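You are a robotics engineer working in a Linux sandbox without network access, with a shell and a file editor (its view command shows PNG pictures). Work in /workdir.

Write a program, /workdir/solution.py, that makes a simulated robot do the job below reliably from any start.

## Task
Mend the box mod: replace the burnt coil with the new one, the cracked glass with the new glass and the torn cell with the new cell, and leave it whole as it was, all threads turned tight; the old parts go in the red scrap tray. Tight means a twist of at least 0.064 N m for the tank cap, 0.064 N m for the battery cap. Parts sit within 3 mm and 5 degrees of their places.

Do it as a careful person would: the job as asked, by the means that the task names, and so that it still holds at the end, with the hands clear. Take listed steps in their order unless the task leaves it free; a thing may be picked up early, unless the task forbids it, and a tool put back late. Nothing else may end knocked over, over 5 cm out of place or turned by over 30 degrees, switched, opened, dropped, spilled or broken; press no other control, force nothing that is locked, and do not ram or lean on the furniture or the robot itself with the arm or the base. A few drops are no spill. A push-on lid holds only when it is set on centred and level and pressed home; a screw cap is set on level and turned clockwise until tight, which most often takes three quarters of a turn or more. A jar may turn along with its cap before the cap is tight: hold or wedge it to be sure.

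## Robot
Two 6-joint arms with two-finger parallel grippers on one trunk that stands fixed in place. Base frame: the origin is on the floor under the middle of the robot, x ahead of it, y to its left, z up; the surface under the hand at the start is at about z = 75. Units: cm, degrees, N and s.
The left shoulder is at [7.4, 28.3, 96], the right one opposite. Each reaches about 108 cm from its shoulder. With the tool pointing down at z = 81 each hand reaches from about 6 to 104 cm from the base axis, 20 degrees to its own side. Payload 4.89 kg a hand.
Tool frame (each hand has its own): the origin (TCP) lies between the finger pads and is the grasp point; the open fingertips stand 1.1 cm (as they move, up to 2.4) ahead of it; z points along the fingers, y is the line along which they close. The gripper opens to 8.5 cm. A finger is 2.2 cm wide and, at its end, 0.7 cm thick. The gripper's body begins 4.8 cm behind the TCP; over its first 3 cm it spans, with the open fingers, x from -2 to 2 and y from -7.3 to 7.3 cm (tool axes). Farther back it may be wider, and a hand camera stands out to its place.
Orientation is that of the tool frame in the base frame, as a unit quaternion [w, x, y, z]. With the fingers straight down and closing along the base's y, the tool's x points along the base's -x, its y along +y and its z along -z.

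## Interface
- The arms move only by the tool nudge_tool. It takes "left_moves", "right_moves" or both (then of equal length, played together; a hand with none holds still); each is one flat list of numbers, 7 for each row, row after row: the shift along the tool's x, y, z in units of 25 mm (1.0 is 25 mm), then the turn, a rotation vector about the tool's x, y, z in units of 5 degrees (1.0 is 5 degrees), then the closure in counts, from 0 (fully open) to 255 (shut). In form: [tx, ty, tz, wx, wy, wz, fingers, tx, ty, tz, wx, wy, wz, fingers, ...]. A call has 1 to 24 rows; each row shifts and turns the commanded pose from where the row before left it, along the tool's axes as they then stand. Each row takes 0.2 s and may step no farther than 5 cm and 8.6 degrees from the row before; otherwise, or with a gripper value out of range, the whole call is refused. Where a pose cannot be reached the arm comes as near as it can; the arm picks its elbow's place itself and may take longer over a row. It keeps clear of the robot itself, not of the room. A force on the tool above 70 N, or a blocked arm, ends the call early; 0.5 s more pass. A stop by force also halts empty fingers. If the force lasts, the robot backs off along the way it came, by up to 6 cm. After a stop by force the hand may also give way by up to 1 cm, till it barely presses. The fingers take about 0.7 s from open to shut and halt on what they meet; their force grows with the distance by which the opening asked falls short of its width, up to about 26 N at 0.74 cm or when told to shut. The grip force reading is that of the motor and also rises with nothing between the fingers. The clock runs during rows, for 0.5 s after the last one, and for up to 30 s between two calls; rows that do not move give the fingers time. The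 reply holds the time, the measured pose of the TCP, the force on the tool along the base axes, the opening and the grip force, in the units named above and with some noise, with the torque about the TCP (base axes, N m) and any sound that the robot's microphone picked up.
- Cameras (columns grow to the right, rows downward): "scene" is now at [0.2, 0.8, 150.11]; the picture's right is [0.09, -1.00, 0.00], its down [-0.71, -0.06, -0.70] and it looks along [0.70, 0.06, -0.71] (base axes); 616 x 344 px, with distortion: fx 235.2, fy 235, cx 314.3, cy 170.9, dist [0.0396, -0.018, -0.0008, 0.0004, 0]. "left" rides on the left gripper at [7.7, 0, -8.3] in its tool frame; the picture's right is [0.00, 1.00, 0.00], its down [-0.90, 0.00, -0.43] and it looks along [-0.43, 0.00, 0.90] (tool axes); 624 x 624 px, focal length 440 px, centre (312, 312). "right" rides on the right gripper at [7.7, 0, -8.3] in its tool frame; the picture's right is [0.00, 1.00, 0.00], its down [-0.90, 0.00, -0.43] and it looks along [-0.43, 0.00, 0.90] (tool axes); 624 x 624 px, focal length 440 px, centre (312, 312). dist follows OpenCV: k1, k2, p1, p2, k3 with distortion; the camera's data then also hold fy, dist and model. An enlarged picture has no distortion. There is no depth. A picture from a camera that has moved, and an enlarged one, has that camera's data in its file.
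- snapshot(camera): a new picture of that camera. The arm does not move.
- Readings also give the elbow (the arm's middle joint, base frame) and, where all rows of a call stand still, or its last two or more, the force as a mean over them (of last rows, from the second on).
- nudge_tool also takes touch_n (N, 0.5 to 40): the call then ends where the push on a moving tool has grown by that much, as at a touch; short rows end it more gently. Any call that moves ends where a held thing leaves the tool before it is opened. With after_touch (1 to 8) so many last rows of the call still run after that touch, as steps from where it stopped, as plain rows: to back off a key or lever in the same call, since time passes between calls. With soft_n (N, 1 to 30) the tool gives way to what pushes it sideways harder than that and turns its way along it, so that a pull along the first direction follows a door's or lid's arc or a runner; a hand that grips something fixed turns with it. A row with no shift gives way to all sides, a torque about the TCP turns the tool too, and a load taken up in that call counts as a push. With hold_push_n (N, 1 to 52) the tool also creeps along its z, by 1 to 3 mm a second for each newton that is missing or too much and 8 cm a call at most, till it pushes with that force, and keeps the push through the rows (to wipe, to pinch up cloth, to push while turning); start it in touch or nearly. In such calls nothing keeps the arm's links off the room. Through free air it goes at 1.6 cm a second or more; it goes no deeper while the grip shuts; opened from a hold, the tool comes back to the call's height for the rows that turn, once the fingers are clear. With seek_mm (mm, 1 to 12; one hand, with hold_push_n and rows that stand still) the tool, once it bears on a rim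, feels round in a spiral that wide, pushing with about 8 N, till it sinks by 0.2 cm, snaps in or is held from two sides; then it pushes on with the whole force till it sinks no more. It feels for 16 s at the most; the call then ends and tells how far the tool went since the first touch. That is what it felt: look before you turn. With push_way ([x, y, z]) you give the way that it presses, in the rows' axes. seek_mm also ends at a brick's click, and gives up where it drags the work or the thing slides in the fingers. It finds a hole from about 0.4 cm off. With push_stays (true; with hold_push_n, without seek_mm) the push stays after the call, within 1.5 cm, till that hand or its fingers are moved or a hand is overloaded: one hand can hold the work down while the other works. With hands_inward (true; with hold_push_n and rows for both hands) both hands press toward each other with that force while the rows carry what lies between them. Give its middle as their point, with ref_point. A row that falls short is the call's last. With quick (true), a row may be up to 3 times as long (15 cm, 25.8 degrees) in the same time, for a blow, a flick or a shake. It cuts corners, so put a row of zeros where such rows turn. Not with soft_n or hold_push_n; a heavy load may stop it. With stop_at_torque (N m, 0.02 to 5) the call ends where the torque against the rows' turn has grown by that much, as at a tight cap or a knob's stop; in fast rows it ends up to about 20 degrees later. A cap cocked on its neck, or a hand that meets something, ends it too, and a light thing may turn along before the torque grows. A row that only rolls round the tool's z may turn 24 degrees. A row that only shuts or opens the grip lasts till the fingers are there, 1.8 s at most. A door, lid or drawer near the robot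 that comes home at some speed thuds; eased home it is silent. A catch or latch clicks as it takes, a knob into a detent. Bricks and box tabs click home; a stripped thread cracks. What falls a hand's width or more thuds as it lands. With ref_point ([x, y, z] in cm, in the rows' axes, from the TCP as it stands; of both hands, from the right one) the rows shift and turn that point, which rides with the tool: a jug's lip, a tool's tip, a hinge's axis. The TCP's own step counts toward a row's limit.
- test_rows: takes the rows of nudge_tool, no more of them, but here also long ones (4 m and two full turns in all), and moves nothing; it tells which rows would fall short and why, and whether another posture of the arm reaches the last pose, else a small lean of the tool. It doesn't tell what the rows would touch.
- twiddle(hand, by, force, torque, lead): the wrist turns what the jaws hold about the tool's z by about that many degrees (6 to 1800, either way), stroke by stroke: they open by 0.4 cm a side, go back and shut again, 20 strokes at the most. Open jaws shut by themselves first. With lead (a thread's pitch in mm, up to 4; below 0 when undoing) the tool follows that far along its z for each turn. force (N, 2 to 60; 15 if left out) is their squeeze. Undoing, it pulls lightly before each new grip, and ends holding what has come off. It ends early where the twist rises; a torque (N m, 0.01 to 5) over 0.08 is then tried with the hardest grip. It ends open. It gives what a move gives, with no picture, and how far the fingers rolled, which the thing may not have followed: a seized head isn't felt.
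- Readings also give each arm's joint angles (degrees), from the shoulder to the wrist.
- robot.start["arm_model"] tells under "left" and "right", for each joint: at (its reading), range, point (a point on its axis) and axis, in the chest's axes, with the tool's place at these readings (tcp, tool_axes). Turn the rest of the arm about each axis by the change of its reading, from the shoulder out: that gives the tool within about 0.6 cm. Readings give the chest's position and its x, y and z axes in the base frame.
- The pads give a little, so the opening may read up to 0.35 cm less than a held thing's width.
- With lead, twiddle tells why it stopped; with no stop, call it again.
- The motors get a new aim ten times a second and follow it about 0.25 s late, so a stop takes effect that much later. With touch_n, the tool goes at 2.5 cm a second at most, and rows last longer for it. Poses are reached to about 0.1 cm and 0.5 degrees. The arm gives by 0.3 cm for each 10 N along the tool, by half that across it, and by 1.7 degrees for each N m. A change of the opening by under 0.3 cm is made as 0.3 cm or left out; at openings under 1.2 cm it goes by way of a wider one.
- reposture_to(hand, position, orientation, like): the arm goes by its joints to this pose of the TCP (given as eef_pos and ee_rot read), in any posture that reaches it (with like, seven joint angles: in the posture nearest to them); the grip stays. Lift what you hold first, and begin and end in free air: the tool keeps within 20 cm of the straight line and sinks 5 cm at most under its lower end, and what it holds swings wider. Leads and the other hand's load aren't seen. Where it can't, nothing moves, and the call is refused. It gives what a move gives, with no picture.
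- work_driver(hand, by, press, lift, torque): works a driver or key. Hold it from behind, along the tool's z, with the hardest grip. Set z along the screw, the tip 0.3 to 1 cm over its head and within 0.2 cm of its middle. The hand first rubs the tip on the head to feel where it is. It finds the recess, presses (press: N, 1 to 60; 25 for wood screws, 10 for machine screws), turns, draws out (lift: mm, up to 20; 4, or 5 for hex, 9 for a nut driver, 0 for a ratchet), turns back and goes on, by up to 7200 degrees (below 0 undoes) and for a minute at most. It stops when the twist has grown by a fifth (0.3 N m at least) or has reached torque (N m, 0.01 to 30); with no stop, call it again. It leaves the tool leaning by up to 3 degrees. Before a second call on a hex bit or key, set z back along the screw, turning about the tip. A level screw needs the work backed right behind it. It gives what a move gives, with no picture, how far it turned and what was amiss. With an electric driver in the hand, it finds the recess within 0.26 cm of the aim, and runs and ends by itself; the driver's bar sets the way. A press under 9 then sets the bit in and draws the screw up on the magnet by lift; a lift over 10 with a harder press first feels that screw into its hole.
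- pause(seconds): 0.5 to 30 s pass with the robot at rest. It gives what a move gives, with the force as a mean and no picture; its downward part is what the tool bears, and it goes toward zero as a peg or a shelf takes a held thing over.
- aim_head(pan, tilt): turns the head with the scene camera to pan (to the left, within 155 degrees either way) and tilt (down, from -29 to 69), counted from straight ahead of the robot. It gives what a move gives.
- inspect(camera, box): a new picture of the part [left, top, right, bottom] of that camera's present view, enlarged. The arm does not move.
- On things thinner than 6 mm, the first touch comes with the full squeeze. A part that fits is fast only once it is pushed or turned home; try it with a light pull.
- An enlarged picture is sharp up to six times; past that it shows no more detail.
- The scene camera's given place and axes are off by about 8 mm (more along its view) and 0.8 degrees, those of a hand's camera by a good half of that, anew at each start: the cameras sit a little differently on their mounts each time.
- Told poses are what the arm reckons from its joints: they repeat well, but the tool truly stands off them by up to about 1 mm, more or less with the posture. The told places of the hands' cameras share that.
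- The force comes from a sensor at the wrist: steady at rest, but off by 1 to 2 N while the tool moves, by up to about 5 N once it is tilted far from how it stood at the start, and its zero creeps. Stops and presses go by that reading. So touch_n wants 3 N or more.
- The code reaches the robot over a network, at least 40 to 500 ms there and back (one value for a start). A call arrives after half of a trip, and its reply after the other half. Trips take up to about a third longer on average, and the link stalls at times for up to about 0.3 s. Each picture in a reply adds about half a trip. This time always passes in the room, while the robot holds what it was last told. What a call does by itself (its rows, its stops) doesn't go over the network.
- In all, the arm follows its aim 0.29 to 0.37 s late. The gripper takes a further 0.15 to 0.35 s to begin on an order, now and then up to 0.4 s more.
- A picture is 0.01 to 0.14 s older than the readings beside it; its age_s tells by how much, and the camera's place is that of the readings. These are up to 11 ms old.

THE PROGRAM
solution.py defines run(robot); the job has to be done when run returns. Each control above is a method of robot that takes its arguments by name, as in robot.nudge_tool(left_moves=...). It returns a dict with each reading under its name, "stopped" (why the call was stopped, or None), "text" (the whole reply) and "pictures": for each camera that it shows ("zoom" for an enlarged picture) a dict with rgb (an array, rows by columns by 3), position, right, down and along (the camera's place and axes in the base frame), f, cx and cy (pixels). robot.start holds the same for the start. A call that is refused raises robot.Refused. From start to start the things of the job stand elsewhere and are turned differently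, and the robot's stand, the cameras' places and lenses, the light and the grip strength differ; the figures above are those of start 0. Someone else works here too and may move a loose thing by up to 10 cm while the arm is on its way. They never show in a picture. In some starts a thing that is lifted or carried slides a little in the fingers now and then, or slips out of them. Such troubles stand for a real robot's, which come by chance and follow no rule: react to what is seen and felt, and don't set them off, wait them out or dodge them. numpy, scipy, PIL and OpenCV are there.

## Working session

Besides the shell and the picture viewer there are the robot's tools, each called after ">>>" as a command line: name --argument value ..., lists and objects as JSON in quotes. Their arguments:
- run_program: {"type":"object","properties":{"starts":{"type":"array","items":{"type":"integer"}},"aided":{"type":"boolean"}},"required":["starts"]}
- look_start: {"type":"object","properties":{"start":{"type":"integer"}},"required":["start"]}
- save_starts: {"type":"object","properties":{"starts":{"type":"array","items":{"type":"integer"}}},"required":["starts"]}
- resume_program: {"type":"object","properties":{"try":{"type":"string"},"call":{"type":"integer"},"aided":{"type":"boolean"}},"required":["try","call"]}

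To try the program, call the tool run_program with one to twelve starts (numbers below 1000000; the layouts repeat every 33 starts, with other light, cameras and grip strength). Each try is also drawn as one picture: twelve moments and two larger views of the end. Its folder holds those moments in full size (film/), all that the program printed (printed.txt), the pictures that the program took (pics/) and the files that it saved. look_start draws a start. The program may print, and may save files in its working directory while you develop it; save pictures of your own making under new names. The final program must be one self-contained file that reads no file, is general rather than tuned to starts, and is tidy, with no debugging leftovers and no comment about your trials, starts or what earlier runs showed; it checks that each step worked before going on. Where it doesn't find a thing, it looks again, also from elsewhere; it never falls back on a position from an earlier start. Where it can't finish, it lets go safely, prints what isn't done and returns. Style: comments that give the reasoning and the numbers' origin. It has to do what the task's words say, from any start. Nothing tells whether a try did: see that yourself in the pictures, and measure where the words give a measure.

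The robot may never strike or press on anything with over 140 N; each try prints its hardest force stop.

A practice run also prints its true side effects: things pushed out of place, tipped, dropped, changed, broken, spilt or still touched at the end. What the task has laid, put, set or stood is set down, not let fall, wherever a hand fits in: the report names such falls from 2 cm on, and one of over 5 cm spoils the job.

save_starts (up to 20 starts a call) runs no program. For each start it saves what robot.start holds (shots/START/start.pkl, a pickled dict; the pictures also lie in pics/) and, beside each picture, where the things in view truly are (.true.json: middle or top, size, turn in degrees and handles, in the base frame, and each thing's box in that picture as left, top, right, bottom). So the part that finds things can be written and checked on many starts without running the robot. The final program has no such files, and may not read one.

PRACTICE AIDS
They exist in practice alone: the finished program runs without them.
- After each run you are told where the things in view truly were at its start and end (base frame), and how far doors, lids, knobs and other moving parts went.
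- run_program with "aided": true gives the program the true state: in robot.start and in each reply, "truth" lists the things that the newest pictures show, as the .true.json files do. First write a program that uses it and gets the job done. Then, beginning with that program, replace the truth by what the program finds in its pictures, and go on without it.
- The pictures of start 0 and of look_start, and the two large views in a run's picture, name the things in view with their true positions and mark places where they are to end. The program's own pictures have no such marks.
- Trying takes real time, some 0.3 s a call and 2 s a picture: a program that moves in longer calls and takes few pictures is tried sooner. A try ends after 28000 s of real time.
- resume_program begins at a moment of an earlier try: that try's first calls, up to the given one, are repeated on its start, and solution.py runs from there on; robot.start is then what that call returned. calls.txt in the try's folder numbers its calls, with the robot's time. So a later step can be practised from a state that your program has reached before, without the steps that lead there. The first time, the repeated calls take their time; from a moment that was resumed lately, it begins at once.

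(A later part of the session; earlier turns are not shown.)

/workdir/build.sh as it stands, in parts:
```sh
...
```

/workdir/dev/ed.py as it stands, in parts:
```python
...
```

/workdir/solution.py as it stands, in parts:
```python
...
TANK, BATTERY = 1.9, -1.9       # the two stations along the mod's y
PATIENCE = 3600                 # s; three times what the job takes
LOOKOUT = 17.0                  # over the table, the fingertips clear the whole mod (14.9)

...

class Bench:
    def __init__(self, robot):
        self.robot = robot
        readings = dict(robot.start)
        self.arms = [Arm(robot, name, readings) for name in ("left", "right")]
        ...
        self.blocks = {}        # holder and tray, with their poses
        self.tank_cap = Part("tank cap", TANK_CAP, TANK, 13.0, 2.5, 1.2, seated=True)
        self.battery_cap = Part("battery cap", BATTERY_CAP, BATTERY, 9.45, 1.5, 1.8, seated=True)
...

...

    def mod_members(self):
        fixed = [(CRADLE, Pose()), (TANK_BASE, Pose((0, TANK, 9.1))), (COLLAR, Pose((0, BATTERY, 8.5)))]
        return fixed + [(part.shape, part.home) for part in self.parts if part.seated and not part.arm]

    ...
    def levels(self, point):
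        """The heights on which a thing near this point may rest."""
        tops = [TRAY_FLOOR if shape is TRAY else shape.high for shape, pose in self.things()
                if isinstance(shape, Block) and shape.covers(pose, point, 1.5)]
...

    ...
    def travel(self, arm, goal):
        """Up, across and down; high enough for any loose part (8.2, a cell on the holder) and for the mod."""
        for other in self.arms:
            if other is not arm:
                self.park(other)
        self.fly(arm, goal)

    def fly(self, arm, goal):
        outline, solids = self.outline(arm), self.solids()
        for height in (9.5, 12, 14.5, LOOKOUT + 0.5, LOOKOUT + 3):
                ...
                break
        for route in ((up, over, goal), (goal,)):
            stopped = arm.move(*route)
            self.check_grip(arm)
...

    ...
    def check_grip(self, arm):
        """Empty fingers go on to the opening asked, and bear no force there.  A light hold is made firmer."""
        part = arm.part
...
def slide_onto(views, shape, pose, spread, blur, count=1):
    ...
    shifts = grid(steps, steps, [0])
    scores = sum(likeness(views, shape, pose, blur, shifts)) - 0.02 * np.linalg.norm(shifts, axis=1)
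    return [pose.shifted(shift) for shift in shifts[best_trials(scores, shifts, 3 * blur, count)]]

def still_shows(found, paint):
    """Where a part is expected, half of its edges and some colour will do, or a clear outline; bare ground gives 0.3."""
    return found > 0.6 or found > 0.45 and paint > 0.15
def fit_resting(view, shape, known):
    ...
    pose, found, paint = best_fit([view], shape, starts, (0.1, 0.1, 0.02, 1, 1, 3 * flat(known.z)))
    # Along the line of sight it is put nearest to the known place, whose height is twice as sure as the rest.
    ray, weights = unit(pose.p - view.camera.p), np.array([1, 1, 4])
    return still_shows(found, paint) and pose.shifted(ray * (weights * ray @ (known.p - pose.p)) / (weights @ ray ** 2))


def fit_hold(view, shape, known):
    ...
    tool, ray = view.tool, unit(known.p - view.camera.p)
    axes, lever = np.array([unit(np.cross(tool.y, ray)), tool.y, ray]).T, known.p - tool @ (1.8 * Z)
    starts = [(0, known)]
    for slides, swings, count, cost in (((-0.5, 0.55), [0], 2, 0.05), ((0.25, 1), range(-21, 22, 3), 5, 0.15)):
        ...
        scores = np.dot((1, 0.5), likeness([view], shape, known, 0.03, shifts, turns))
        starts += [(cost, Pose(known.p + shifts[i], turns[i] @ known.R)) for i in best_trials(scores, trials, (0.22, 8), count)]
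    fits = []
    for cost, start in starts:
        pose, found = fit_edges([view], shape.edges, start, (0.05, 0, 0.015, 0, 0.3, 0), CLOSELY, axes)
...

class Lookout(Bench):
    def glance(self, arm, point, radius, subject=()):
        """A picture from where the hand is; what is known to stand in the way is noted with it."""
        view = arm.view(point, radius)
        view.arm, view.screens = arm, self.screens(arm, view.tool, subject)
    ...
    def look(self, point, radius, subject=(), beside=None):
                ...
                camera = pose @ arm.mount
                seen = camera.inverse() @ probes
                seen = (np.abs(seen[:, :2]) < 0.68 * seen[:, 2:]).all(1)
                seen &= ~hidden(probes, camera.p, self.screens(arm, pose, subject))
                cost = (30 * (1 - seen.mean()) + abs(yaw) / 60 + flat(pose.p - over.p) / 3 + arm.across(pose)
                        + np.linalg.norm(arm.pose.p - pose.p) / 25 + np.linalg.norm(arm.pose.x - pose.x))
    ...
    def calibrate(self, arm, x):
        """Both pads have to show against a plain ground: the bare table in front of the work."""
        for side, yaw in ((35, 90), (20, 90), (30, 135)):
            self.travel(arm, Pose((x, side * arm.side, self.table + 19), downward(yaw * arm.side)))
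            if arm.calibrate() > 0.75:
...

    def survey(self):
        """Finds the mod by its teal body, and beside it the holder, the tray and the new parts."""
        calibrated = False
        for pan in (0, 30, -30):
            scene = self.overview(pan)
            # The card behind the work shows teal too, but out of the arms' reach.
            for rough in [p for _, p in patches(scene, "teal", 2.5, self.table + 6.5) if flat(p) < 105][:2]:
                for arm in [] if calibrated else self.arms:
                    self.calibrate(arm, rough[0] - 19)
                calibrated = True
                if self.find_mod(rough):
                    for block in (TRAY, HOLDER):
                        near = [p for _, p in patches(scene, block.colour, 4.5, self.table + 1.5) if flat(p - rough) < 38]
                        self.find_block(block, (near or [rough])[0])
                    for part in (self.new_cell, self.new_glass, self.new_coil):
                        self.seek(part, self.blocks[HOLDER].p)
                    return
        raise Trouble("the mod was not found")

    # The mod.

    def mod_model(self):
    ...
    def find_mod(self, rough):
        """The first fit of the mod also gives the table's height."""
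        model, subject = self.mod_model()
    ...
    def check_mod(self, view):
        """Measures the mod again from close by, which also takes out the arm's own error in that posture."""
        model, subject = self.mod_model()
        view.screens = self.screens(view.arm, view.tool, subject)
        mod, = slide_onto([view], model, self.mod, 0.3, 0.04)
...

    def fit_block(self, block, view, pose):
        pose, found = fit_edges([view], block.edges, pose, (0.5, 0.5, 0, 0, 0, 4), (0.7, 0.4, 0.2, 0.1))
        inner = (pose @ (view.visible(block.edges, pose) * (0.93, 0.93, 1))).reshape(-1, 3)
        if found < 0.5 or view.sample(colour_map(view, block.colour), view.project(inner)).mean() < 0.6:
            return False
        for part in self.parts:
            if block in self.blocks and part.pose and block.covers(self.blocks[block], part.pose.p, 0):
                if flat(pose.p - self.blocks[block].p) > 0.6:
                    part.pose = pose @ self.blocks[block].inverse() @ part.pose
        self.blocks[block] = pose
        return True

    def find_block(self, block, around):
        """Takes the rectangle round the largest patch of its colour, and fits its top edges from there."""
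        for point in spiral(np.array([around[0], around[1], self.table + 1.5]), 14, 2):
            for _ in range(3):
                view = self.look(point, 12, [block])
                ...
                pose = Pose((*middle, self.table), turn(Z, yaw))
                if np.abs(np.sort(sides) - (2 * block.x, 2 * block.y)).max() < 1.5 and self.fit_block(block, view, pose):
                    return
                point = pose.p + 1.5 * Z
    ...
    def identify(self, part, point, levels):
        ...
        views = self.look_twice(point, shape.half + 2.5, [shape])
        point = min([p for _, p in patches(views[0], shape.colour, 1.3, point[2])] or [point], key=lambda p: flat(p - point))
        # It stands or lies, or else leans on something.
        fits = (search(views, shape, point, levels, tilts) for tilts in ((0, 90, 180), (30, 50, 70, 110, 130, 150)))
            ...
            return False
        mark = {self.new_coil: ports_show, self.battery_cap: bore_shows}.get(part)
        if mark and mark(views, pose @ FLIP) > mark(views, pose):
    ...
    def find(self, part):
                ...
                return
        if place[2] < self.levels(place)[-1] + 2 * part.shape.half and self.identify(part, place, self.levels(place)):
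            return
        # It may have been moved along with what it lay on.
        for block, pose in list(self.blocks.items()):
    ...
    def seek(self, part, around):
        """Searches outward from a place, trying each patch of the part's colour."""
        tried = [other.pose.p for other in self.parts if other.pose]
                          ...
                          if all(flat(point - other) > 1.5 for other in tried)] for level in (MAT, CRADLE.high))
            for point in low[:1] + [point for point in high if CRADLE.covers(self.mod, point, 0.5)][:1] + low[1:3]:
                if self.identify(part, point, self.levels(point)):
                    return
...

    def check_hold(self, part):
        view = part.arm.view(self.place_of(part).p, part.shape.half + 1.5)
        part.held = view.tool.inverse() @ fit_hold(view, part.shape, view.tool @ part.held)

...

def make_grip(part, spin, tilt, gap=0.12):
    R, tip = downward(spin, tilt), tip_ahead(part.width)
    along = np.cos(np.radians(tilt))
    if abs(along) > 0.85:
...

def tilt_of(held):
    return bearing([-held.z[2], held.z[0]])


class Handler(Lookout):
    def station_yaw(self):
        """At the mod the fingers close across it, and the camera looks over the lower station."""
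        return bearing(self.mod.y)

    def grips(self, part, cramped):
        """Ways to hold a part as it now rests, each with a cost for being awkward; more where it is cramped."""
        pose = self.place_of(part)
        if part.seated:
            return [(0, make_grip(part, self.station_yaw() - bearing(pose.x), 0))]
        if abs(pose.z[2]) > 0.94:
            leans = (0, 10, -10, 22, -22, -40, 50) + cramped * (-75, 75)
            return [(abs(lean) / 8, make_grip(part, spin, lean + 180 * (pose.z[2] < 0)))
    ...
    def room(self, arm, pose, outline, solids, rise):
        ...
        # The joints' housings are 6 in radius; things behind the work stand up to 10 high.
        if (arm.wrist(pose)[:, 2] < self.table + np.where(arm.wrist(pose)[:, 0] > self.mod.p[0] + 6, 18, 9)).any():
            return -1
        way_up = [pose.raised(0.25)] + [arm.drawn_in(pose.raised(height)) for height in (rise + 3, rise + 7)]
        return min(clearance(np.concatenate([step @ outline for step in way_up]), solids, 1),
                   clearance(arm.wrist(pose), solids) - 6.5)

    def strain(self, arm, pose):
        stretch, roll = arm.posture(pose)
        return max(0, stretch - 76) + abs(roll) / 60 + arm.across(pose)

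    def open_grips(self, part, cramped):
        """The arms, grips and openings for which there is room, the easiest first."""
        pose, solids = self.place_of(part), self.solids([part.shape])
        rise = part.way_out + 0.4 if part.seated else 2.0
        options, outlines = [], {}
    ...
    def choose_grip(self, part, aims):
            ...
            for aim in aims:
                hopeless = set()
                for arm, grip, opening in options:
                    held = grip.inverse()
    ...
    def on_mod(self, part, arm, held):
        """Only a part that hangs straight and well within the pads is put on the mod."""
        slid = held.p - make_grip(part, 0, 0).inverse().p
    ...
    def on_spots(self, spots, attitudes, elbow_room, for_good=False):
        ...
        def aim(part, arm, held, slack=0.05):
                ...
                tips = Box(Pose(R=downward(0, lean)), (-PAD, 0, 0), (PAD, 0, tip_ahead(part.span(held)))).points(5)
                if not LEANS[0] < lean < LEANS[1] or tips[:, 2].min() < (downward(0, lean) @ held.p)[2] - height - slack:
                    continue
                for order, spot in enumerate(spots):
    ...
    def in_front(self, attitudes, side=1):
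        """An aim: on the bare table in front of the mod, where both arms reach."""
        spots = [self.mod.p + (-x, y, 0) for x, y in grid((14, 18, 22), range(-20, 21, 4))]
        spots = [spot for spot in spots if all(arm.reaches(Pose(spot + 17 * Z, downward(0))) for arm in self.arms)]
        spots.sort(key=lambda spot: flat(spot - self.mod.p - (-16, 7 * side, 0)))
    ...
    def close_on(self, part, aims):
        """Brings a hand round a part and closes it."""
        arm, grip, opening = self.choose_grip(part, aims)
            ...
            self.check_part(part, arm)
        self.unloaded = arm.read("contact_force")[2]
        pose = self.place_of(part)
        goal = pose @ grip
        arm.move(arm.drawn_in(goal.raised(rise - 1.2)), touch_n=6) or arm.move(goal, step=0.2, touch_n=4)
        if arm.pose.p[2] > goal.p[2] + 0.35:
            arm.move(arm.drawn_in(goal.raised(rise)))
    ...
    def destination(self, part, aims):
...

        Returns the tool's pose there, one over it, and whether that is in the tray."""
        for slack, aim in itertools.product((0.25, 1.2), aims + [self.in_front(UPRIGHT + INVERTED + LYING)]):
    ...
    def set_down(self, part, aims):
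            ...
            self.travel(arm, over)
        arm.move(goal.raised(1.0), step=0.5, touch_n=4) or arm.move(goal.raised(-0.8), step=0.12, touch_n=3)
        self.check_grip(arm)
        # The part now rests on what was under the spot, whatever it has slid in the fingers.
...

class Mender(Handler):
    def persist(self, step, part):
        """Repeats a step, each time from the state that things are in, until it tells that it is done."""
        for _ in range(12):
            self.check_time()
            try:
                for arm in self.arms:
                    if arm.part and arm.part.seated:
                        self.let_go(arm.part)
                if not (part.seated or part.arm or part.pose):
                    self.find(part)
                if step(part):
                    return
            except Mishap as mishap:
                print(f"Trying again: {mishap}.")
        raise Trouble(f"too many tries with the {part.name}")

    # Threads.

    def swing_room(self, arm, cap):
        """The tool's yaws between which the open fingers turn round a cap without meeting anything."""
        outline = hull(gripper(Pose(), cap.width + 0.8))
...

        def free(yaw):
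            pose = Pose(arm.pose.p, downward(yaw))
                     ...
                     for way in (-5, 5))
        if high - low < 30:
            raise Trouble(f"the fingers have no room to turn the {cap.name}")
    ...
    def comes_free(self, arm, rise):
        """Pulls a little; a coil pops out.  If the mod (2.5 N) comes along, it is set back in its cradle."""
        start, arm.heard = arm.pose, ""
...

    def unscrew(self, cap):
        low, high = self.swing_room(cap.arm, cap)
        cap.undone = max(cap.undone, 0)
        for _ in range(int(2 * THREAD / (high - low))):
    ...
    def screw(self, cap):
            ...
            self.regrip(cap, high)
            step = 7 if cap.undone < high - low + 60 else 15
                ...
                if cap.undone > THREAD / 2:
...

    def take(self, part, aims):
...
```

```bash
cd /workdir && cat > /tmp/t2.py <<'EOF'
exec(open('dev/ed.py').read())
# bench
sub('50','''PATIENCE = 3600                 # s; three times what the job takes
''','''PATIENCE = 3600                 # s; the steps add up to about a third of this
''')
sub('50','''class Bench:
    def __init__''','''class Bench:
    """Where all things are believed to be, and how a hand gets about among them."""

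    def __init__''')
sub('50','''        self.tank_cap = Part("tank cap"''','''        # Heights are those of the whole mod as measured in pictures.  The fingertips stop 0.5 or more
        # short of what lies under a part, and a part's way out is the length by which it is sheathed.
        self.tank_cap = Part("tank cap"''')
sub('50','''    def mod_members(self):
''','''    def mod_members(self):
        """What shows of the mod besides its body, as (shape, pose in the mod's axes)."""
''')
sub('50','''        """The heights on which a thing near this point may rest."""
''','''        """The heights on which a thing near this point may rest; the first stands for both table and mat."""
''')
sub('50','''        """Up, across and down; high enough for any loose part (8.2, a cell on the holder) and for the mod."""
        for other in self.arms:
            if other is not arm:
                self.park(other)
        self.fly(arm, goal)

    def fly(self, arm, goal):
''','''        """Only one arm is over the work at a time."""
        for other in self.arms:
            if other is not arm:
                self.park(other)
        self.fly(arm, goal)

    def fly(self, arm, goal):
        """Up, across and down; high enough for any loose part (8.2, a cell on the holder) and for the mod."""
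''')
sub('50','''        for route in ((up, over, goal), (goal,)):
''','''        # Rows add up their small errors, so a long way may need a second, short one.
        for route in ((up, over, goal), (goal,)):
''')
sub('50','''        """Empty fingers go on to the opening asked, and bear no force there.  A light hold is made firmer."""''',
'''        """Empty fingers go on to the opening asked and bear no force there, while a full hold has 20 N or more.

        The thinnest part is 1.2 wide.  A light hold is made firmer by the least step that the fingers make."""''')
# looking
sub('60','''    scores = sum(likeness(views, shape, pose, blur, shifts)) - 0.02 * np.linalg.norm(shifts, axis=1)
''','''    # Of two equal matches the nearer one wins.
    scores = sum(likeness(views, shape, pose, blur, shifts)) - 0.02 * np.linalg.norm(shifts, axis=1)
''')
sub('60','''    """Where a part is expected, half of its edges and some colour will do, or a clear outline; bare ground gives 0.3."""''',
'''    """Where a part is expected, a clear outline will do, or about half of it with some of its colour.

    The mat's pattern alone matches about 0.3 of any outline."""''')
sub('60','''    # Along the line of sight it is put nearest to the known place, whose height is twice as sure as the rest.
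    ray, weights = unit(pose.p - view.camera.p), np.array([1, 1, 4])
    return still_shows(found, paint) and pose.shifted(ray * (weights * ray @ (known.p - pose.p)) / (weights @ ray ** 2))
''','''    if not still_shows(found, paint):
        return None
    # Along the line of sight it is put nearest to the known place, whose height is twice as sure as the rest.
    ray, weights = unit(pose.p - view.camera.p), np.array([1, 1, 4])
    return pose.shifted(ray * (weights * ray @ (known.p - pose.p)) / (weights @ ray ** 2))
''')
sub('60','''    axes, lever = np.array([unit(np.cross(tool.y, ray)), tool.y, ray]).T, known.p - tool @ (1.8 * Z)
''','''    axes = np.array([unit(np.cross(tool.y, ray)), tool.y, ray]).T
    lever = known.p - tool @ (1.8 * Z)      # it swings about the pads' last centimetre, which is all that holds it
''')
sub('60','''        starts += [(cost, Pose(known.p + shifts[i], turns[i] @ known.R)) for i in best_trials(scores, trials, (0.22, 8), count)]
''','''        starts += [(cost, Pose(known.p + shifts[i], turns[i] @ known.R))
                   for i in best_trials(scores, trials, (0.22, 8), count)]
''')
sub('60','''class Lookout(Bench):
''','''class Lookout(Bench):
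    """Finds things and measures them again."""

''')
sub('60','''                seen = camera.inverse() @ probes
                seen = (np.abs(seen[:, :2]) < 0.68 * seen[:, 2:]).all(1)
                seen &= ~hidden(probes, camera.p, self.screens(arm, pose, subject))
''','''                ahead = camera.inverse() @ probes
                seen = (np.abs(ahead[:, :2]) < 0.68 * ahead[:, 2:]).all(1)      # the picture ends at 312 / 440
                seen &= ~hidden(probes, camera.p, self.screens(arm, pose, subject))
                # A free view counts most; the other terms favour an easy posture and a short way.
''')
sub('60','''        """Both pads have to show against a plain ground: the bare table in front of the work."""''',
'''        """Both pads have to show against a plain ground: the bare table in front of the work.

        With under three quarters of their edges found, the hand tries another place."""''')
between('60','''    def survey(self):''','''    # The mod.''','''    def survey(self):
        """Finds the mod by its teal body, and beside it the holder, the tray and the new parts."""
        for pan in (0, 30, -30):
            scene = self.overview(pan)
            # The card behind the work shows teal too, but out of the arms' reach.
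            for rough in [p for _, p in patches(scene, "teal", 2.5, self.table + 6.5) if flat(p) < 105][:2]:
                for arm in self.arms:
                    if arm.mount is TOLD_MOUNT:
                        self.calibrate(arm, rough[0] - 19)
                if self.find_mod(rough):
                    for block in (TRAY, HOLDER):
                        # Both stand on the mod's mat; farther off there are other red and blue things.
                        spots = [p for _, p in patches(scene, block.colour, 4.5, self.table + 1.5)]
                        self.find_block(block, next((p for p in spots if flat(p - rough) < 38), rough))
                    for part in (self.new_cell, self.new_glass, self.new_coil):
                        if not part.pose:
                            self.seek(part, self.blocks[HOLDER].p)
                    return True
        raise Trouble("the mod was not found")

''')
sub('60','''        """The first fit of the mod also gives the table's height."""''',
'''        """Tries the mod's outline at all yaws; its first fit also gives the table's height.

        Many of its edges are dark on dark, so a share of 0.42 ends the search, and 0.33 is the least."""''')
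sub('60','''        """Measures the mod again from close by, which also takes out the arm's own error in that posture."""''',
'''        """Measures the mod again from close by, which also takes out the arm's own error in that posture.

        If it is not there, it is sought as far off as someone may have moved it (10)."""''')
sub('60','''    def fit_block(self, block, view, pose):
''','''    def fit_block(self, block, view, pose):
        """Tells whether a block's top edges show near a pose, with its colour just inside them."""
''')
sub('60','''        for part in self.parts:
            if block in self.blocks and part.pose and block.covers(self.blocks[block], part.pose.p, 0):
                if flat(pose.p - self.blocks[block].p) > 0.6:
                    part.pose = pose @ self.blocks[block].inverse() @ part.pose
        self.blocks[block] = pose
''','''        # A shift beyond the fit's error is a real one, and what lay on the block has gone along.
        before = self.blocks.get(block, pose)
        if flat(pose.p - before.p) > 0.6:
            for part in self.parts:
                if part.pose and block.covers(before, part.pose.p, 0):
                    part.pose = pose @ before.inverse() @ part.pose
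        self.blocks[block] = pose
''')
sub('60','''        """Takes the rectangle round the largest patch of its colour, and fits its top edges from there."""''',
'''        """Takes the rectangle round the largest patch of its colour, and fits its top edges from there.

        A patch of the wrong size may be cut by the picture's border, so the next look is aimed at it."""''')
sub('60','''                if np.abs(np.sort(sides) - (2 * block.x, 2 * block.y)).max() < 1.5 and self.fit_block(block, view, pose):
''','''                misfit = np.abs(np.sort(sides) - (2 * block.x, 2 * block.y)).max()
                if misfit < 1.5 and self.fit_block(block, view, pose):
''')
sub('60','''        point = min([p for _, p in patches(views[0], shape.colour, 1.3, point[2])] or [point], key=lambda p: flat(p - point))
''','''        spots = [p for _, p in patches(views[0], shape.colour, 1.3, point[2])]
        point = min(spots, key=lambda p: flat(p - point), default=point)
''')
sub('60','''        mark = {self.new_coil''','''        # These two have the same outline both ways up.
        mark = {self.new_coil''')
sub('60','''        if place[2] < self.levels(place)[-1] + 2 * part.shape.half and self.identify(part, place, self.levels(place)):
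            return
''','''        levels = self.levels(place)
        if place[2] < levels[-1] + 2 * part.shape.half and self.identify(part, place, levels):
            return
''')
sub('60','''        """Searches outward from a place, trying each patch of the part's colour."""''',
'''        """Searches outward from a place, trying the patches of the part's colour on the table and on the cradle.

        The looks overlap, each 24 across and 15 from the next, and reach out to about 40."""''')
sub('60','''            for point in low[:1] + [point for point in high if CRADLE.covers(self.mod, point, 0.5)][:1] + low[1:3]:
''','''            high = [point for point in high if CRADLE.covers(self.mod, point, 0.5)]
            for point in low[:1] + high[:1] + low[1:3]:
''')
sub('60','''    def check_hold(self, part):
''','''    def check_hold(self, part):
        """Measures how a part sits in the fingers."""
''')
# handling
sub('70','''def make_grip(part, spin, tilt, gap=0.12):
''','''def make_grip(part, spin, tilt, gap=0.12):
    """Within 30 degrees of the axis a part is taken by its end, else by its side."""
''')
sub('70','''def tilt_of(held):
''','''def tilt_of(held):
    """The tilt of the grip in which a part is held."""
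''')
sub('70','''class Handler(Lookout):
''','''class Handler(Lookout):
    """Plans grips and places, takes parts up and sets them down."""

''')
sub('70','''        """Ways to hold a part as it now rests, each with a cost for being awkward; more where it is cramped."""
''','''        """Ways to hold a part as it now rests, each with a cost for being awkward; more where it is cramped.

        A lying part that is taken with the hand leaning by up to 50 degrees is stood up by leaning the other way."""
''')
sub('70','''        if abs(pose.z[2]) > 0.94:
''','''        if abs(pose.z[2]) > 0.94:       # it stands, within 20 degrees
''')
sub('70','''        if (arm.wrist(pose)[:, 2] < self.table + np.where(arm.wrist(pose)[:, 0] > self.mod.p[0] + 6, 18, 9)).any():
            return -1
''','''        joints = arm.wrist(pose)
        if (joints[:, 2] < self.table + np.where(joints[:, 0] > self.mod.p[0] + 6, 18, 9)).any():
            return -1
''')
sub('70','''                   clearance(arm.wrist(pose), solids) - 6.5)''','''                   clearance(joints, solids) - 6.5)''')
sub('70','''    def strain(self, arm, pose):
''','''    def strain(self, arm, pose):
        """A cost for a nearly straight arm, a wound up wrist, or a reach across the trunk."""
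''')
sub('70','''        """The arms, grips and openings for which there is room, the easiest first."""''',
'''        """The arms, grips and openings for which there is room, the easiest first.

        A near miss costs most, then a part that the camera can't see on the way down."""''')
sub('70','''                hopeless = set()
''','''                hopeless = set()        # grips that differ only by their spin lead to the same places
''')
sub('70','''        """Only a part that hangs straight and well within the pads is put on the mod."""''',
'''        """Only a part that hangs straight (within half of the 5 degrees allowed) and deep in the pads is put on."""''')
sub('70','''                if not LEANS[0] < lean < LEANS[1] or tips[:, 2].min() < (downward(0, lean) @ held.p)[2] - height - slack:
''','''                foot = (downward(0, lean) @ held.p)[2] - height
                if not LEANS[0] < lean < LEANS[1] or tips[:, 2].min() < foot - slack:
''')
sub('70','''        """An aim: on the bare table in front of the mod, where both arms reach."""''',
'''        """An aim: on the bare table in front of the mod, where both arms reach.

        The spots lie off the mat and 10 from the table's edge; what waits long goes to the other `side`."""''')
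sub('70','''        """Brings a hand round a part and closes it."""''',
'''        """Brings a hand round a part and closes it, after a last look from just over it.

        The way down ends at a touch of 4 N, just over the force sensor's error in motion."""''')
sub('70','''        self.unloaded = arm.read("contact_force")[2]
''','''        arm.unloaded = arm.read("contact_force")[2]
''')
sub('70','''        arm.move(arm.drawn_in(goal.raised(rise - 1.2)), touch_n=6) or arm.move(goal, step=0.2, touch_n=4)
''','''        if not arm.move(arm.drawn_in(goal.raised(rise - 1.2)), touch_n=6):
            arm.move(goal, step=0.2, touch_n=4)
''')
sub('70','''        Returns the tool's pose there, one over it, and whether that is in the tray."""''',
'''        Returns the tool's pose there, one over it, and whether that is in the tray.  A part that has slid
        up between the pads may have to drop, but by no more than 1.2."""''')
sub('70','''        arm.move(goal.raised(1.0), step=0.5, touch_n=4) or arm.move(goal.raised(-0.8), step=0.12, touch_n=3)
''','''        if not arm.move(goal.raised(1.0), step=0.5, touch_n=4):
            arm.move(goal.raised(-0.8), step=0.12, touch_n=3)
''')
# job
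between('80','''class Mender(Handler):''','''    # Threads.''','''class Mender(Handler):
    """The steps of the job."""

    def persist(self, step, *parts):
        """Repeats a step, each time from the state that things are in, until it tells that it is done."""
        for _ in range(12):
            self.check_time()
            try:
                for arm in self.arms:
                    if arm.part and arm.part.seated:
                        self.let_go(arm.part)
                for part in parts:
                    if not (part.seated or part.arm or part.pose):
                        self.find(part)
                if step(*parts):
                    return
            except Mishap as mishap:
                print(f"Trying again: {mishap}.")
        raise Trouble("the step fails again and again")

''')
between('80','''        def free(yaw):''','''        if high - low < 30:''','''        def limit(step):
            """Goes on in steps, for 75 degrees at most, while the fingers pass with 0.45 to spare."""
            yaw = self.station_yaw()
            for _ in range(15):
                pose = Pose(arm.pose.p, downward(yaw + step))
                if abs(arm.posture(pose)[1]) >= 168 or clearance(pose @ outline, solids) <= 0.45:
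                    break
                yaw += step
            return yaw

        low, high = limit(-5), limit(5)
''')
sub('80','''        """Pulls a little; a coil pops out.  If the mod (2.5 N) comes along, it is set back in its cradle."""''',
'''        """Pulls a little; a coil pops out.  If the mod comes along, it is set back in its cradle.

        The mod weighs 2.5 N and a cap next to nothing, so 1.6 N tells them apart."""''')
sub('80','''self.unloaded''','''arm.unloaded''')
sub('80','''    def unscrew(self, cap):
''','''    def unscrew(self, cap):
        """Turns a cap back stroke by stroke, and past its thread's end tries after each whether it lifts."""
''')
sub('80','''            step = 7 if cap.undone < high - low + 60 else 15
''','''            # A stop by torque comes late in fast rows, so the strokes that may reach the end are slow.
            step = 7 if cap.undone < high - low + 60 else 15
''')
sub('80','''    def take(self, part, aims):
''','''    def take(self, part, aims):
        """Gets a part into a hand and clear of what it rested on or sat in."""
''')
sub('80','''        if arm.pose.p[2] > rest + 0.1:
''','''        if arm.pose.p[2] > rest + 0.1:      # sight is good to a millimetre or so, well within the 3 mm felt round
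''')
sub('80','''        if height > 0.2 or not fast:
''','''        if height > 0.2 or not fast:        # the 3 mm allowed, less the measure's error
''')
sub('80','''        return [("take off the tank cap", self.set_aside, self.tank_cap),
''','''        return [("find the mod, the tray and the new parts", self.survey),
                ("take off the tank cap", self.set_aside, self.tank_cap),
''')
sub('80','''        mender.survey()
        while steps:''','''        while steps:''')
sub('80','''{', '.join(step[0] for step in steps)}''','''{'; '.join(step[0] for step in steps)}''')
EOF
python3 /tmp/t2.py && ./build.sh && awk 'length>120 {print FILENAME": "FNR": "length}' src/*.py; python3 -m pyflakes solution.py 2>&1 | head
```

```text
1780 solution.py
python3.13: No module named pyflakes
```

```bash
cd /workdir && cat > /tmp/t3.py <<'EOF'
exec(open('dev/ed.py').read())
sub('50','''        # Heights are those of the whole mod as measured in pictures.  The fingertips stop 0.5 or more
        # short of what lies under a part, and a part's way out is the length by which it is sheathed.
''','''        # Heights are those of the whole mod as measured in pictures.  The fingertips stop just short of
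        # what lies under a part, and a part's way out is the length by which it overlaps its neighbours.
''')
sub('70','''The spots lie off the mat and 10 from the table's edge;''','''The spots lie off the mat and well back from the table's edge;''')
EOF
python3 /tmp/t3.py && ./build.sh && awk 'length>120 {print FILENAME": "FNR": "length}' src/*.py
cat > dev/names.py <<'EOF'
import ast,builtins,collections,re
src=open('/workdir/solution.py').read(); t=ast.parse(src)
defined=set(dir(builtins)); used=collections.Counter(); attrs=collections.Counter(); funcs=[]
for n in ast.walk(t):
    if isinstance(n,(ast.FunctionDef,ast.ClassDef)): defined.add(n.name); funcs.append(n.name)
    elif isinstance(n,ast.arg): defined.add(n.arg)
    elif isinstance(n,ast.alias): defined.add(n.asname or n.name)
    elif isinstance(n,ast.ExceptHandler) and n.name: defined.add(n.name)
    elif isinstance(n,ast.Name):
        if isinstance(n.ctx,ast.Store): defined.add(n.id)
        else: used[n.id]+=1
    elif isinstance(n,ast.Attribute) and isinstance(n.ctx,ast.Load): attrs[n.attr]+=1
print('undefined',[u for u in used if u not in defined])
print('unused defs',[f for f in funcs if not used[f] and not attrs[f] and not f.startswith('__')])
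print('unused consts',[d for d in defined if d.isupper() and not used[d]])
print('unused attrs',{n.attr for n in ast.walk(t) if isinstance(n,ast.Attribute) and isinstance(n.ctx,ast.Store) and not attrs[n.attr]})
for f in ast.walk(t):
    if isinstance(f,ast.FunctionDef):
        st={n.id for n in ast.walk(f) if isinstance(n,ast.Name) and isinstance(n.ctx,ast.Store)}|{a.arg for a in f.args.args}
        ld={n.id for n in ast.walk(f) if isinstance(n,ast.Name) and isinstance(n.ctx,ast.Load)}
        u=st-ld-{'_','self'}
        if u: print(f.name,'unused',u)
EOF
python3 dev/names.py; grep -n -i -E 'start [0-9]|trial run|earlier run|debug|truth|open\(' solution.py | head
```

```text
1780 solution.py
undefined []
unused defs []
unused consts ['WALL']
unused attrs set()
edges unused {'eye'}
```

>>> run_program --starts '[20,21,22,23,24,25,26]'

```text
start 20: the program ran to its end; ended at 1154 s after 652 calls; force stops 0; side effects: none; picture: runs/032_start20/film.png
truly, at the start (base frame, cm): new glass middle [90.5, 18.3, 76.7], turned 167.0 degrees; new cell middle [79.1, 16.1, 78.2], turned -106.0 degrees; tank cap middle [84.8, -0.3, 88.0], turned -90.0 degrees; battery cap middle [84.8, -4.1, 84.5], turned -90.0 degrees; cracked glass middle [84.8, -0.3, 85.9], turned -90.0 degrees; scrap tray top [90.4, -18.6, 75.7], turned -89.0 degrees; new parts holder middle [87.2, 22.0, 76.3], turned -108.0 degrees
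truly, at the end (base frame, cm): new glass middle [84.8, -0.3, 85.9], turned -91.0 degrees; new cell middle [84.8, -4.1, 81.8], turned -46.0 degrees; tank cap middle [84.8, -0.3, 88.0], turned -86.0 degrees; battery cap middle [84.8, -4.1, 84.5], turned -69.0 degrees; burnt coil middle [90.1, -20.0, 77.0], turned -104.0 degrees; cracked glass middle [90.3, -23.0, 77.1], turned -90.0 degrees; torn cell middle [90.1, -15.8, 76.6], turned -75.0 degrees; scrap tray top [90.4, -18.6, 75.7], turned -89.0 degrees
truly, parts that move: puff tester's pump knob slides from 0 (shut) to 78 (open) mm: -0 at the start, -0 to -0 on the way, -0 at the end; blister cover turns from 0 (shut) to 120 (open) degrees: -0 at the start, -0 to -0 on the way, -0 at the end; 12 V socket switch turns from -12 (shut) to 12 (open) degrees: -12 at the start, -12 to -12 on the way, -12 at the end; near tobacco pack's tray slides from 0 (shut) to 78 (open) mm: 0 at the start, 0 to 0 on the way, 0 at the end
Trying again: the new coil is not as it was.
The tank cap is tight: 0.23 N m after 724 degrees.
The battery cap is tight: 0.24 N m after 712 degrees.
The mod is mended.

start 21: the program ran to its end; ended at 959 s after 581 calls; force stops 0; side effects: none; picture: runs/032_start21/film.png
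truly, at the start (base frame, cm): new glass middle [74.9, 20.2, 76.4], turned -117.0 degrees; new cell middle [78.6, 3.5, 78.5], turned -164.0 degrees; new coil middle [85.7, 11.0, 75.9], turned -150.0 degrees; tank cap middle [79.8, -5.3, 88.0], turned -90.0 degrees; battery cap middle [79.8, -9.1, 84.5], turned -90.0 degrees; cracked glass middle [79.8, -5.3, 85.9], turned -90.0 degrees; scrap tray top [85.2, -24.0, 75.7], turned -101.0 degrees; new parts holder middle [79.8, 12.0, 76.3], turned -90.0 degrees; box mod middle [79.8, -7.2, 80.5], turned -90.0 degrees
truly, at the end (base frame, cm): new glass middle [79.8, -5.3, 85.9], turned -13.0 degrees; new cell middle [79.7, -9.1, 81.8], turned -120.0 degrees; new coil middle [79.8, -5.3, 85.2], turned 157.0 degrees; tank cap middle [79.8, -5.3, 88.0], turned -92.0 degrees; battery cap middle [79.8, -9.1, 84.5], turned -74.0 degrees; burnt coil middle [84.9, -25.3, 77.0], turned -105.0 degrees; cracked glass middle [84.3, -28.2, 77.1], turned -90.0 degrees; torn cell middle [85.6, -21.1, 76.6], turned 75.0 degrees; scrap tray top [85.2, -24.0, 75.7], turned -101.0 degrees
truly, parts that move: puff tester's pump knob slides from 0 (shut) to 78 (open) mm: -0 at the start, -0 to -0 on the way, -0 at the end; blister cover turns from 0 (shut) to 120 (open) degrees: -0 at the start, -0 to -0 on the way, -0 at the end; 12 V socket switch turns from -12 (shut) to 12 (open) degrees: -12 at the start, -12 to -12 on the way, -12 at the end
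Trying again: the burnt coil holds fast.
The tank cap is tight: 0.28 N m after 721 degrees.
Trying again: the new cell does not show on the mod.
The battery cap is tight: 0.53 N m after 718 degrees.
The mod is mended.

start 22: the program ran to its end; ended at 274 s after 152 calls; force stops 0; side effects: none; picture: runs/032_start22/film.png
truly, at the start (base frame, cm): new glass middle [88.7, 13.4, 78.1], turned 164.0 degrees; new cell middle [92.0, -1.7, 78.5], turned -74.0 degrees; new coil middle [88.0, -1.2, 75.9], turned -1.0 degrees; tank cap middle [89.8, -10.3, 88.0], turned -90.0 degrees; battery cap middle [89.8, -14.1, 84.5], turned -90.0 degrees; cracked glass middle [89.8, -10.3, 85.9], turned -90.0 degrees; scrap tray top [90.2, -31.7, 75.7], turned -93.0 degrees
truly, at the end (base frame, cm): new glass middle [88.7, 13.4, 78.1], turned 164.0 degrees; new cell middle [92.0, -1.7, 78.5], turned -74.0 degrees; new coil middle [88.0, -1.2, 75.9], turned -1.0 degrees; tank cap middle [71.8, -16.2, 76.9], turned 151.0 degrees; battery cap middle [89.8, -14.1, 84.5], turned -90.0 degrees; burnt coil middle [90.1, -33.0, 77.0], turned -90.0 degrees; cracked glass middle [90.0, -36.0, 77.1], turned -90.0 degrees; scrap tray top [90.2, -31.7, 75.7], turned -93.0 degrees
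truly, parts that move: 12 V socket switch turns from -12 (shut) to 12 (open) degrees: -12 at the start, -12 to -12 on the way, -12 at the end; outlet B switch turns from -12 (shut) to 12 (open) degrees: -12 at the start, -12 to -12 on the way, -12 at the end; puff tester's pump knob slides from 0 (shut) to 78 (open) mm: -0 at the start, -0 to -0 on the way, -0 at the end; blister cover turns from 0 (shut) to 120 (open) degrees: -0 at the start, -0 to -0 on the way, -0 at the end
Stopped: no hand can get at the new coil. Not done: fit the new coil; fit the new glass; screw on the tank cap; take off the battery cap; scrap the torn cell; fit the new cell; screw on the battery cap; check the cracked glass in the tray; check the burnt coil in the tray; check the torn cell in the tray.

start 23: the program ran to its end; ended at 1333 s after 658 calls; force stops 0; side effects: none; picture: runs/032_start23/film.png
truly, at the start (base frame, cm): new glass middle [66.6, 28.1, 76.3], turned -162.0 degrees; new cell middle [74.0, 13.3, 78.2], turned -99.0 degrees; new coil middle [85.8, 23.1, 75.9], turned 52.0 degrees; tank cap middle [79.8, 4.7, 88.0], turned -90.0 degrees; battery cap middle [79.8, 0.9, 84.5], turned -90.0 degrees; cracked glass middle [79.8, 4.7, 85.9], turned -90.0 degrees; scrap tray top [85.7, -14.3, 75.7], turned -92.0 degrees
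truly, at the end (base frame, cm): new glass middle [79.8, 4.8, 85.9], turned -42.0 degrees; new cell middle [79.8, 0.9, 81.8], turned 6.0 degrees; new coil middle [79.8, 4.7, 85.2], turned 51.0 degrees; tank cap middle [79.8, 4.7, 88.0], turned -61.0 degrees; battery cap middle [79.8, 0.9, 84.5], turned -75.0 degrees; burnt coil middle [85.4, -15.5, 77.0], turned -91.0 degrees; cracked glass middle [85.2, -18.6, 77.1], turned -90.0 degrees; torn cell middle [85.7, -11.1, 76.6], turned -75.0 degrees; scrap tray top [85.7, -14.2, 75.7], turned -92.0 degrees
truly, parts that move: puff tester's pump knob slides from 0 (shut) to 78 (open) mm: -0 at the start, -0 to -0 on the way, -0 at the end; blister cover turns from 0 (shut) to 120 (open) degrees: -0 at the start, -0 to -0 on the way, -0 at the end; 12 V socket switch turns from -12 (shut) to 12 (open) degrees: -12 at the start, -12 to -12 on the way, -12 at the end; adapter's folding pins turns from 0 (shut) to 90 (open) degrees: 0 at the start, 0 to 0 on the way, 0 at the end
Trying again: the new glass is not as it was.
Trying again: the new glass is not as it was.
The tank cap is tight: 0.23 N m after 722 degrees.
The battery cap is tight: 0.28 N m after 721 degrees.
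The mod is mended.

start 24: the program ran to its end; ended at 955 s after 542 calls; force stops 0; side effects: none; picture: runs/032_start24/film.png
truly, at the start (base frame, cm): new glass middle [80.4, 32.2, 78.1], turned 92.0 degrees; new cell middle [85.5, 22.2, 78.5], turned -109.0 degrees; new coil middle [74.8, 31.0, 75.6], turned 137.0 degrees; tank cap middle [79.8, 9.7, 88.0], turned -90.0 degrees; battery cap middle [79.8, 5.9, 84.5], turned -90.0 degrees; cracked glass middle [79.8, 9.7, 85.9], turned -90.0 degrees; scrap tray top [85.9, -13.3, 75.7], turned -120.0 degrees; new parts holder middle [79.8, 27.0, 76.3], turned -90.0 degrees
truly, at the end (base frame, cm): new glass middle [79.8, 9.6, 85.9], turned -178.0 degrees; new cell middle [79.8, 5.8, 81.8], turned -17.0 degrees; new coil middle [79.8, 9.7, 85.2], turned 50.0 degrees; tank cap middle [79.8, 9.7, 88.0], turned -59.0 degrees; battery cap middle [79.8, 5.9, 84.5], turned -55.0 degrees; burnt coil middle [85.2, -14.5, 77.0], turned -149.0 degrees; cracked glass middle [83.6, -17.0, 77.1], turned -120.0 degrees; torn cell middle [86.7, -10.5, 76.6], turned 90.0 degrees; scrap tray top [85.9, -13.3, 75.7], turned -120.0 degrees
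truly, parts that move: puff tester's pump knob slides from 0 (shut) to 78 (open) mm: -0 at the start, -0 to -0 on the way, -0 at the end; blister cover turns from 0 (shut) to 120 (open) degrees: -0 at the start, -0 to -0 on the way, -0 at the end; 12 V socket switch turns from -12 (shut) to 12 (open) degrees: -12 at the start, -12 to -12 on the way, -12 at the end; outlet B switch turns from -12 (shut) to 12 (open) degrees: -12 at the start, -12 to -12 on the way, -12 at the end
The tank cap is tight: 0.20 N m after 720 degrees.
The battery cap is tight: 0.16 N m after 719 degrees.
The mod is mended.

start 25: the program ran to its end; ended at 1310 s after 657 calls; force stops 0; side effects: none; picture: runs/032_start25/film.png
truly, at the start (base frame, cm): new glass middle [78.9, 1.3, 76.6], turned -179.0 degrees; new cell middle [74.2, 12.4, 78.2], turned 89.0 degrees; new coil middle [73.1, 16.9, 75.6], turned 23.0 degrees; tank cap middle [79.8, -5.3, 88.0], turned -90.0 degrees; battery cap middle [79.8, -9.1, 84.5], turned -90.0 degrees; cracked glass middle [79.8, -5.3, 85.9], turned -90.0 degrees; scrap tray top [86.6, -26.3, 75.7], turned -80.0 degrees
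truly, at the end (base frame, cm): new cell middle [79.8, -9.1, 81.8], turned 148.0 degrees; new coil middle [79.8, -5.3, 85.2], turned 26.0 degrees; tank cap middle [79.8, -5.3, 88.0], turned -81.0 degrees; battery cap middle [79.8, -9.1, 84.5], turned -65.0 degrees; burnt coil middle [87.0, -27.6, 77.0], turned -105.0 degrees; cracked glass middle [87.2, -30.6, 77.1], turned -83.0 degrees; torn cell middle [85.9, -23.3, 76.6], turned -60.0 degrees; scrap tray top [86.6, -26.3, 75.7], turned -80.0 degrees
truly, parts that move: 12 V socket switch turns from -12 (shut) to 12 (open) degrees: -12 at the start, -12 to -12 on the way, -12 at the end; puff tester's pump knob slides from 0 (shut) to 78 (open) mm: -0 at the start, -0 to -0 on the way, -0 at the end; blister cover turns from 0 (shut) to 120 (open) degrees: -0 at the start, -0 to -0 on the way, -0 at the end
Trying again: the new coil is not as it was.
Trying again: the new coil is not as it was.
Trying again: the new coil is not as it was.
Trying again: the new coil is not as it was.
Trying again: the new coil is not as it was.
Trying again: the new coil is not as it was.
The tank cap is tight: 0.40 N m after 720 degrees.
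The battery cap is tight: 0.24 N m after 718 degrees.
The mod is mended.

start 26: the program ran to its end; ended at 643 s after 313 calls; force stops 0; side effects: none; picture: runs/032_start26/film.png
truly, at the start (base frame, cm): new glass middle [86.3, 15.0, 76.5], turned -84.0 degrees; new cell middle [74.1, 25.7, 78.2], turned -163.0 degrees; new coil middle [85.1, 21.3, 75.9], turned 151.0 degrees; tank cap middle [79.8, 4.7, 88.0], turned -90.0 degrees; battery cap middle [79.8, 0.9, 84.5], turned -90.0 degrees; cracked glass middle [79.8, 4.7, 85.9], turned -90.0 degrees; scrap tray top [85.6, -16.0, 75.7], turned -114.0 degrees; red scrap tray middle [85.6, -16.0, 76.5], turned -114.0 degrees; new parts holder middle [79.8, 22.0, 76.3], turned -90.0 degrees
truly, at the end (base frame, cm): new glass middle [86.3, 15.0, 76.5], turned -84.0 degrees; new cell middle [74.1, 25.7, 78.2], turned -162.0 degrees; new coil middle [85.1, 21.3, 75.9], turned 151.0 degrees; tank cap middle [65.8, -5.2, 76.9], turned -180.0 degrees; battery cap middle [79.8, 0.9, 84.5], turned -90.0 degrees; cracked glass middle [83.7, -19.9, 77.1], turned -105.0 degrees; scrap tray top [85.6, -16.0, 75.7], turned -114.0 degrees
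truly, parts that move: puff tester's pump knob slides from 0 (shut) to 78 (open) mm: -0 at the start, -0 to -0 on the way, -0 at the end; blister cover turns from 0 (shut) to 120 (open) degrees: -0 at the start, -0 to -0 on the way, -0 at the end; 12 V socket switch turns from -12 (shut) to 12 (open) degrees: -12 at the start, -12 to -12 on the way, -12 at the end; near tobacco pack's tray slides from 0 (shut) to 78 (open) mm: 0 at the start, 0 to 0 on the way, 0 at the end
Trying again: the fingers met something over the new coil.
Trying again: the fingers met something over the new coil.
Trying again: the fingers met something over the new coil.
Trying again: the fingers met something over the new coil.
Trying again: the fingers met something over the new coil.
Trying again: the fingers met something over the new coil.
Trying again: the fingers met something over the new coil.
Trying again: the fingers met something over the new coil.
Trying again: the fingers met something over the new coil.
Trying again: the fingers met something over the new coil.
Trying again: the fingers met something over the new coil.
Trying again: the fingers met something over the new coil.
Stopped: the step fails again and again. Not done: fit the new coil; fit the new glass; screw on the tank cap; take off the battery cap; scrap the torn cell; fit the new cell; screw on the battery cap; check the cracked glass in the tray; check the burnt coil in the tray; check the torn cell in the tray.
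```

```bash
cd /workdir && cp solution.py final_032.py && ./build.sh dev && ls runs/032_start22/pics | grep png | tr '\n' ' '; echo; ls runs/032_start26/pics | grep png | tr '\n' ' '; cat mont.py | head -20; cat dev/vv.py
```

```text
1882 solution.py
000_left.png 000_right.png 000_scene.png 005_zoom.png 009_zoom.png 010_zoom.png 015_zoom.png 016_zoom.png 021_zoom.png 024_zoom.png 028_zoom.png 032_zoom.png 037_zoom.png 040_zoom.png 044_zoom.png 048_zoom.png 052_zoom.png 056_zoom.png 059_zoom.png 063_zoom.png 068_zoom.png 071_zoom.png 075_zoom.png 082_zoom.png 127_zoom.png 134_zoom.png 138_zoom.png 151_zoom.png 153_zoom.png 159_zoom.png 164_zoom.png 174_zoom.png 176_zoom.png 183_zoom.png 
000_left.png 000_right.png 000_scene.png 005_zoom.png 009_zoom.png 010_zoom.png 015_zoom.png 016_zoom.png 022_zoom.png 025_zoom.png 029_zoom.png 035_zoom.png 040_zoom.png 043_zoom.png 047_zoom.png 051_zoom.png 055_zoom.png 058_zoom.png 062_zoom.png 067_zoom.png 071_zoom.png 074_zoom.png 079_zoom.png 123_zoom.png 130_zoom.png 136_zoom.png 150_zoom.png 153_zoom.png 159_zoom.png 164_zoom.png 174_zoom.png 176_zoom.png 182_zoom.png 188_zoom.png 195_zoom.png 198_zoom.png 204_zoom.png 210_zoom.png 214_zoom.png 219_zoom.png 226_zoom.png 229_zoom.png 235_zoom.png 241_zoom.png 245_zoom.png 250_zoom.png 258_zoom.png 261_zoom.png 265_zoom.png 272_zoom.png 275_zoom.png 281_zoom.png 287_zoom.png 290_zoom.png 296_zoom.png 302_zoom.png 305_zoom.png 311_zoom.png 317_zoom.png 320_zoom.png 326_zoom.png 333_zoom.png 336_zoom.png 341_zoom.png 347_zoom.png 350_zoom.png 356_zoom.png import sys
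from PIL import Image, ImageDraw
out=sys.argv[1]; cols=int(sys.argv[2]); S=int(sys.argv[3]); fs=sys.argv[4:]
rows=(len(fs)+cols-1)//cols
M=Image.new('RGB',(cols*S,rows*S))
for i,f in enumerate(fs):
    im=Image.open(f).convert('RGB'); k=S/max(im.size); im=im.resize((int(im.size[0]*k),int(im.size[1]*k)),Image.LANCZOS)
    ImageDraw.Draw(im).text((3,3),'/'.join(f.split('/')[-3::2]),fill=(255,255,0))
    M.paste(im,(i%cols*S,i//cols*S))
M.save(out)
# vv.py cols size run:idx[r] ...   (r = raw, no overlay)
exec(open('dev/data.py').read())
cols,size=int(sys.argv[1]),int(sys.argv[2]); ims=[]; labs=[]
for a in sys.argv[3:]:
    run,idx=a.split(':'); d=glob.glob('runs/'+run)[0]
    for i in idx.split(','):
        raw=i.endswith('r'); i=int(i.rstrip('r')); v=load(d,lambda m,j:j==i)[0]
        im=np.clip(v.rgb,0,255).astype(np.uint8).copy()
        if not raw:
            fits=v.m['fits']; fits=fits if len(fits)<4 else [max(fits,key=lambda f:f[1])]
            for k,(u,f,_) in enumerate(fits):
                for q in u[::2]: cv2.circle(im,(int(round(q[0]*8)),int(round(q[1]*8))),12,[(255,0,255),(0,255,0),(0,255,255)][k],-1,cv2.LINE_AA,3)
        ims.append(im); labs.append('%s:%d %s'%(run.split('start')[-1],i,v.m['tag'][:24]))
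sheet(ims,cols,size,labels=labs)
```

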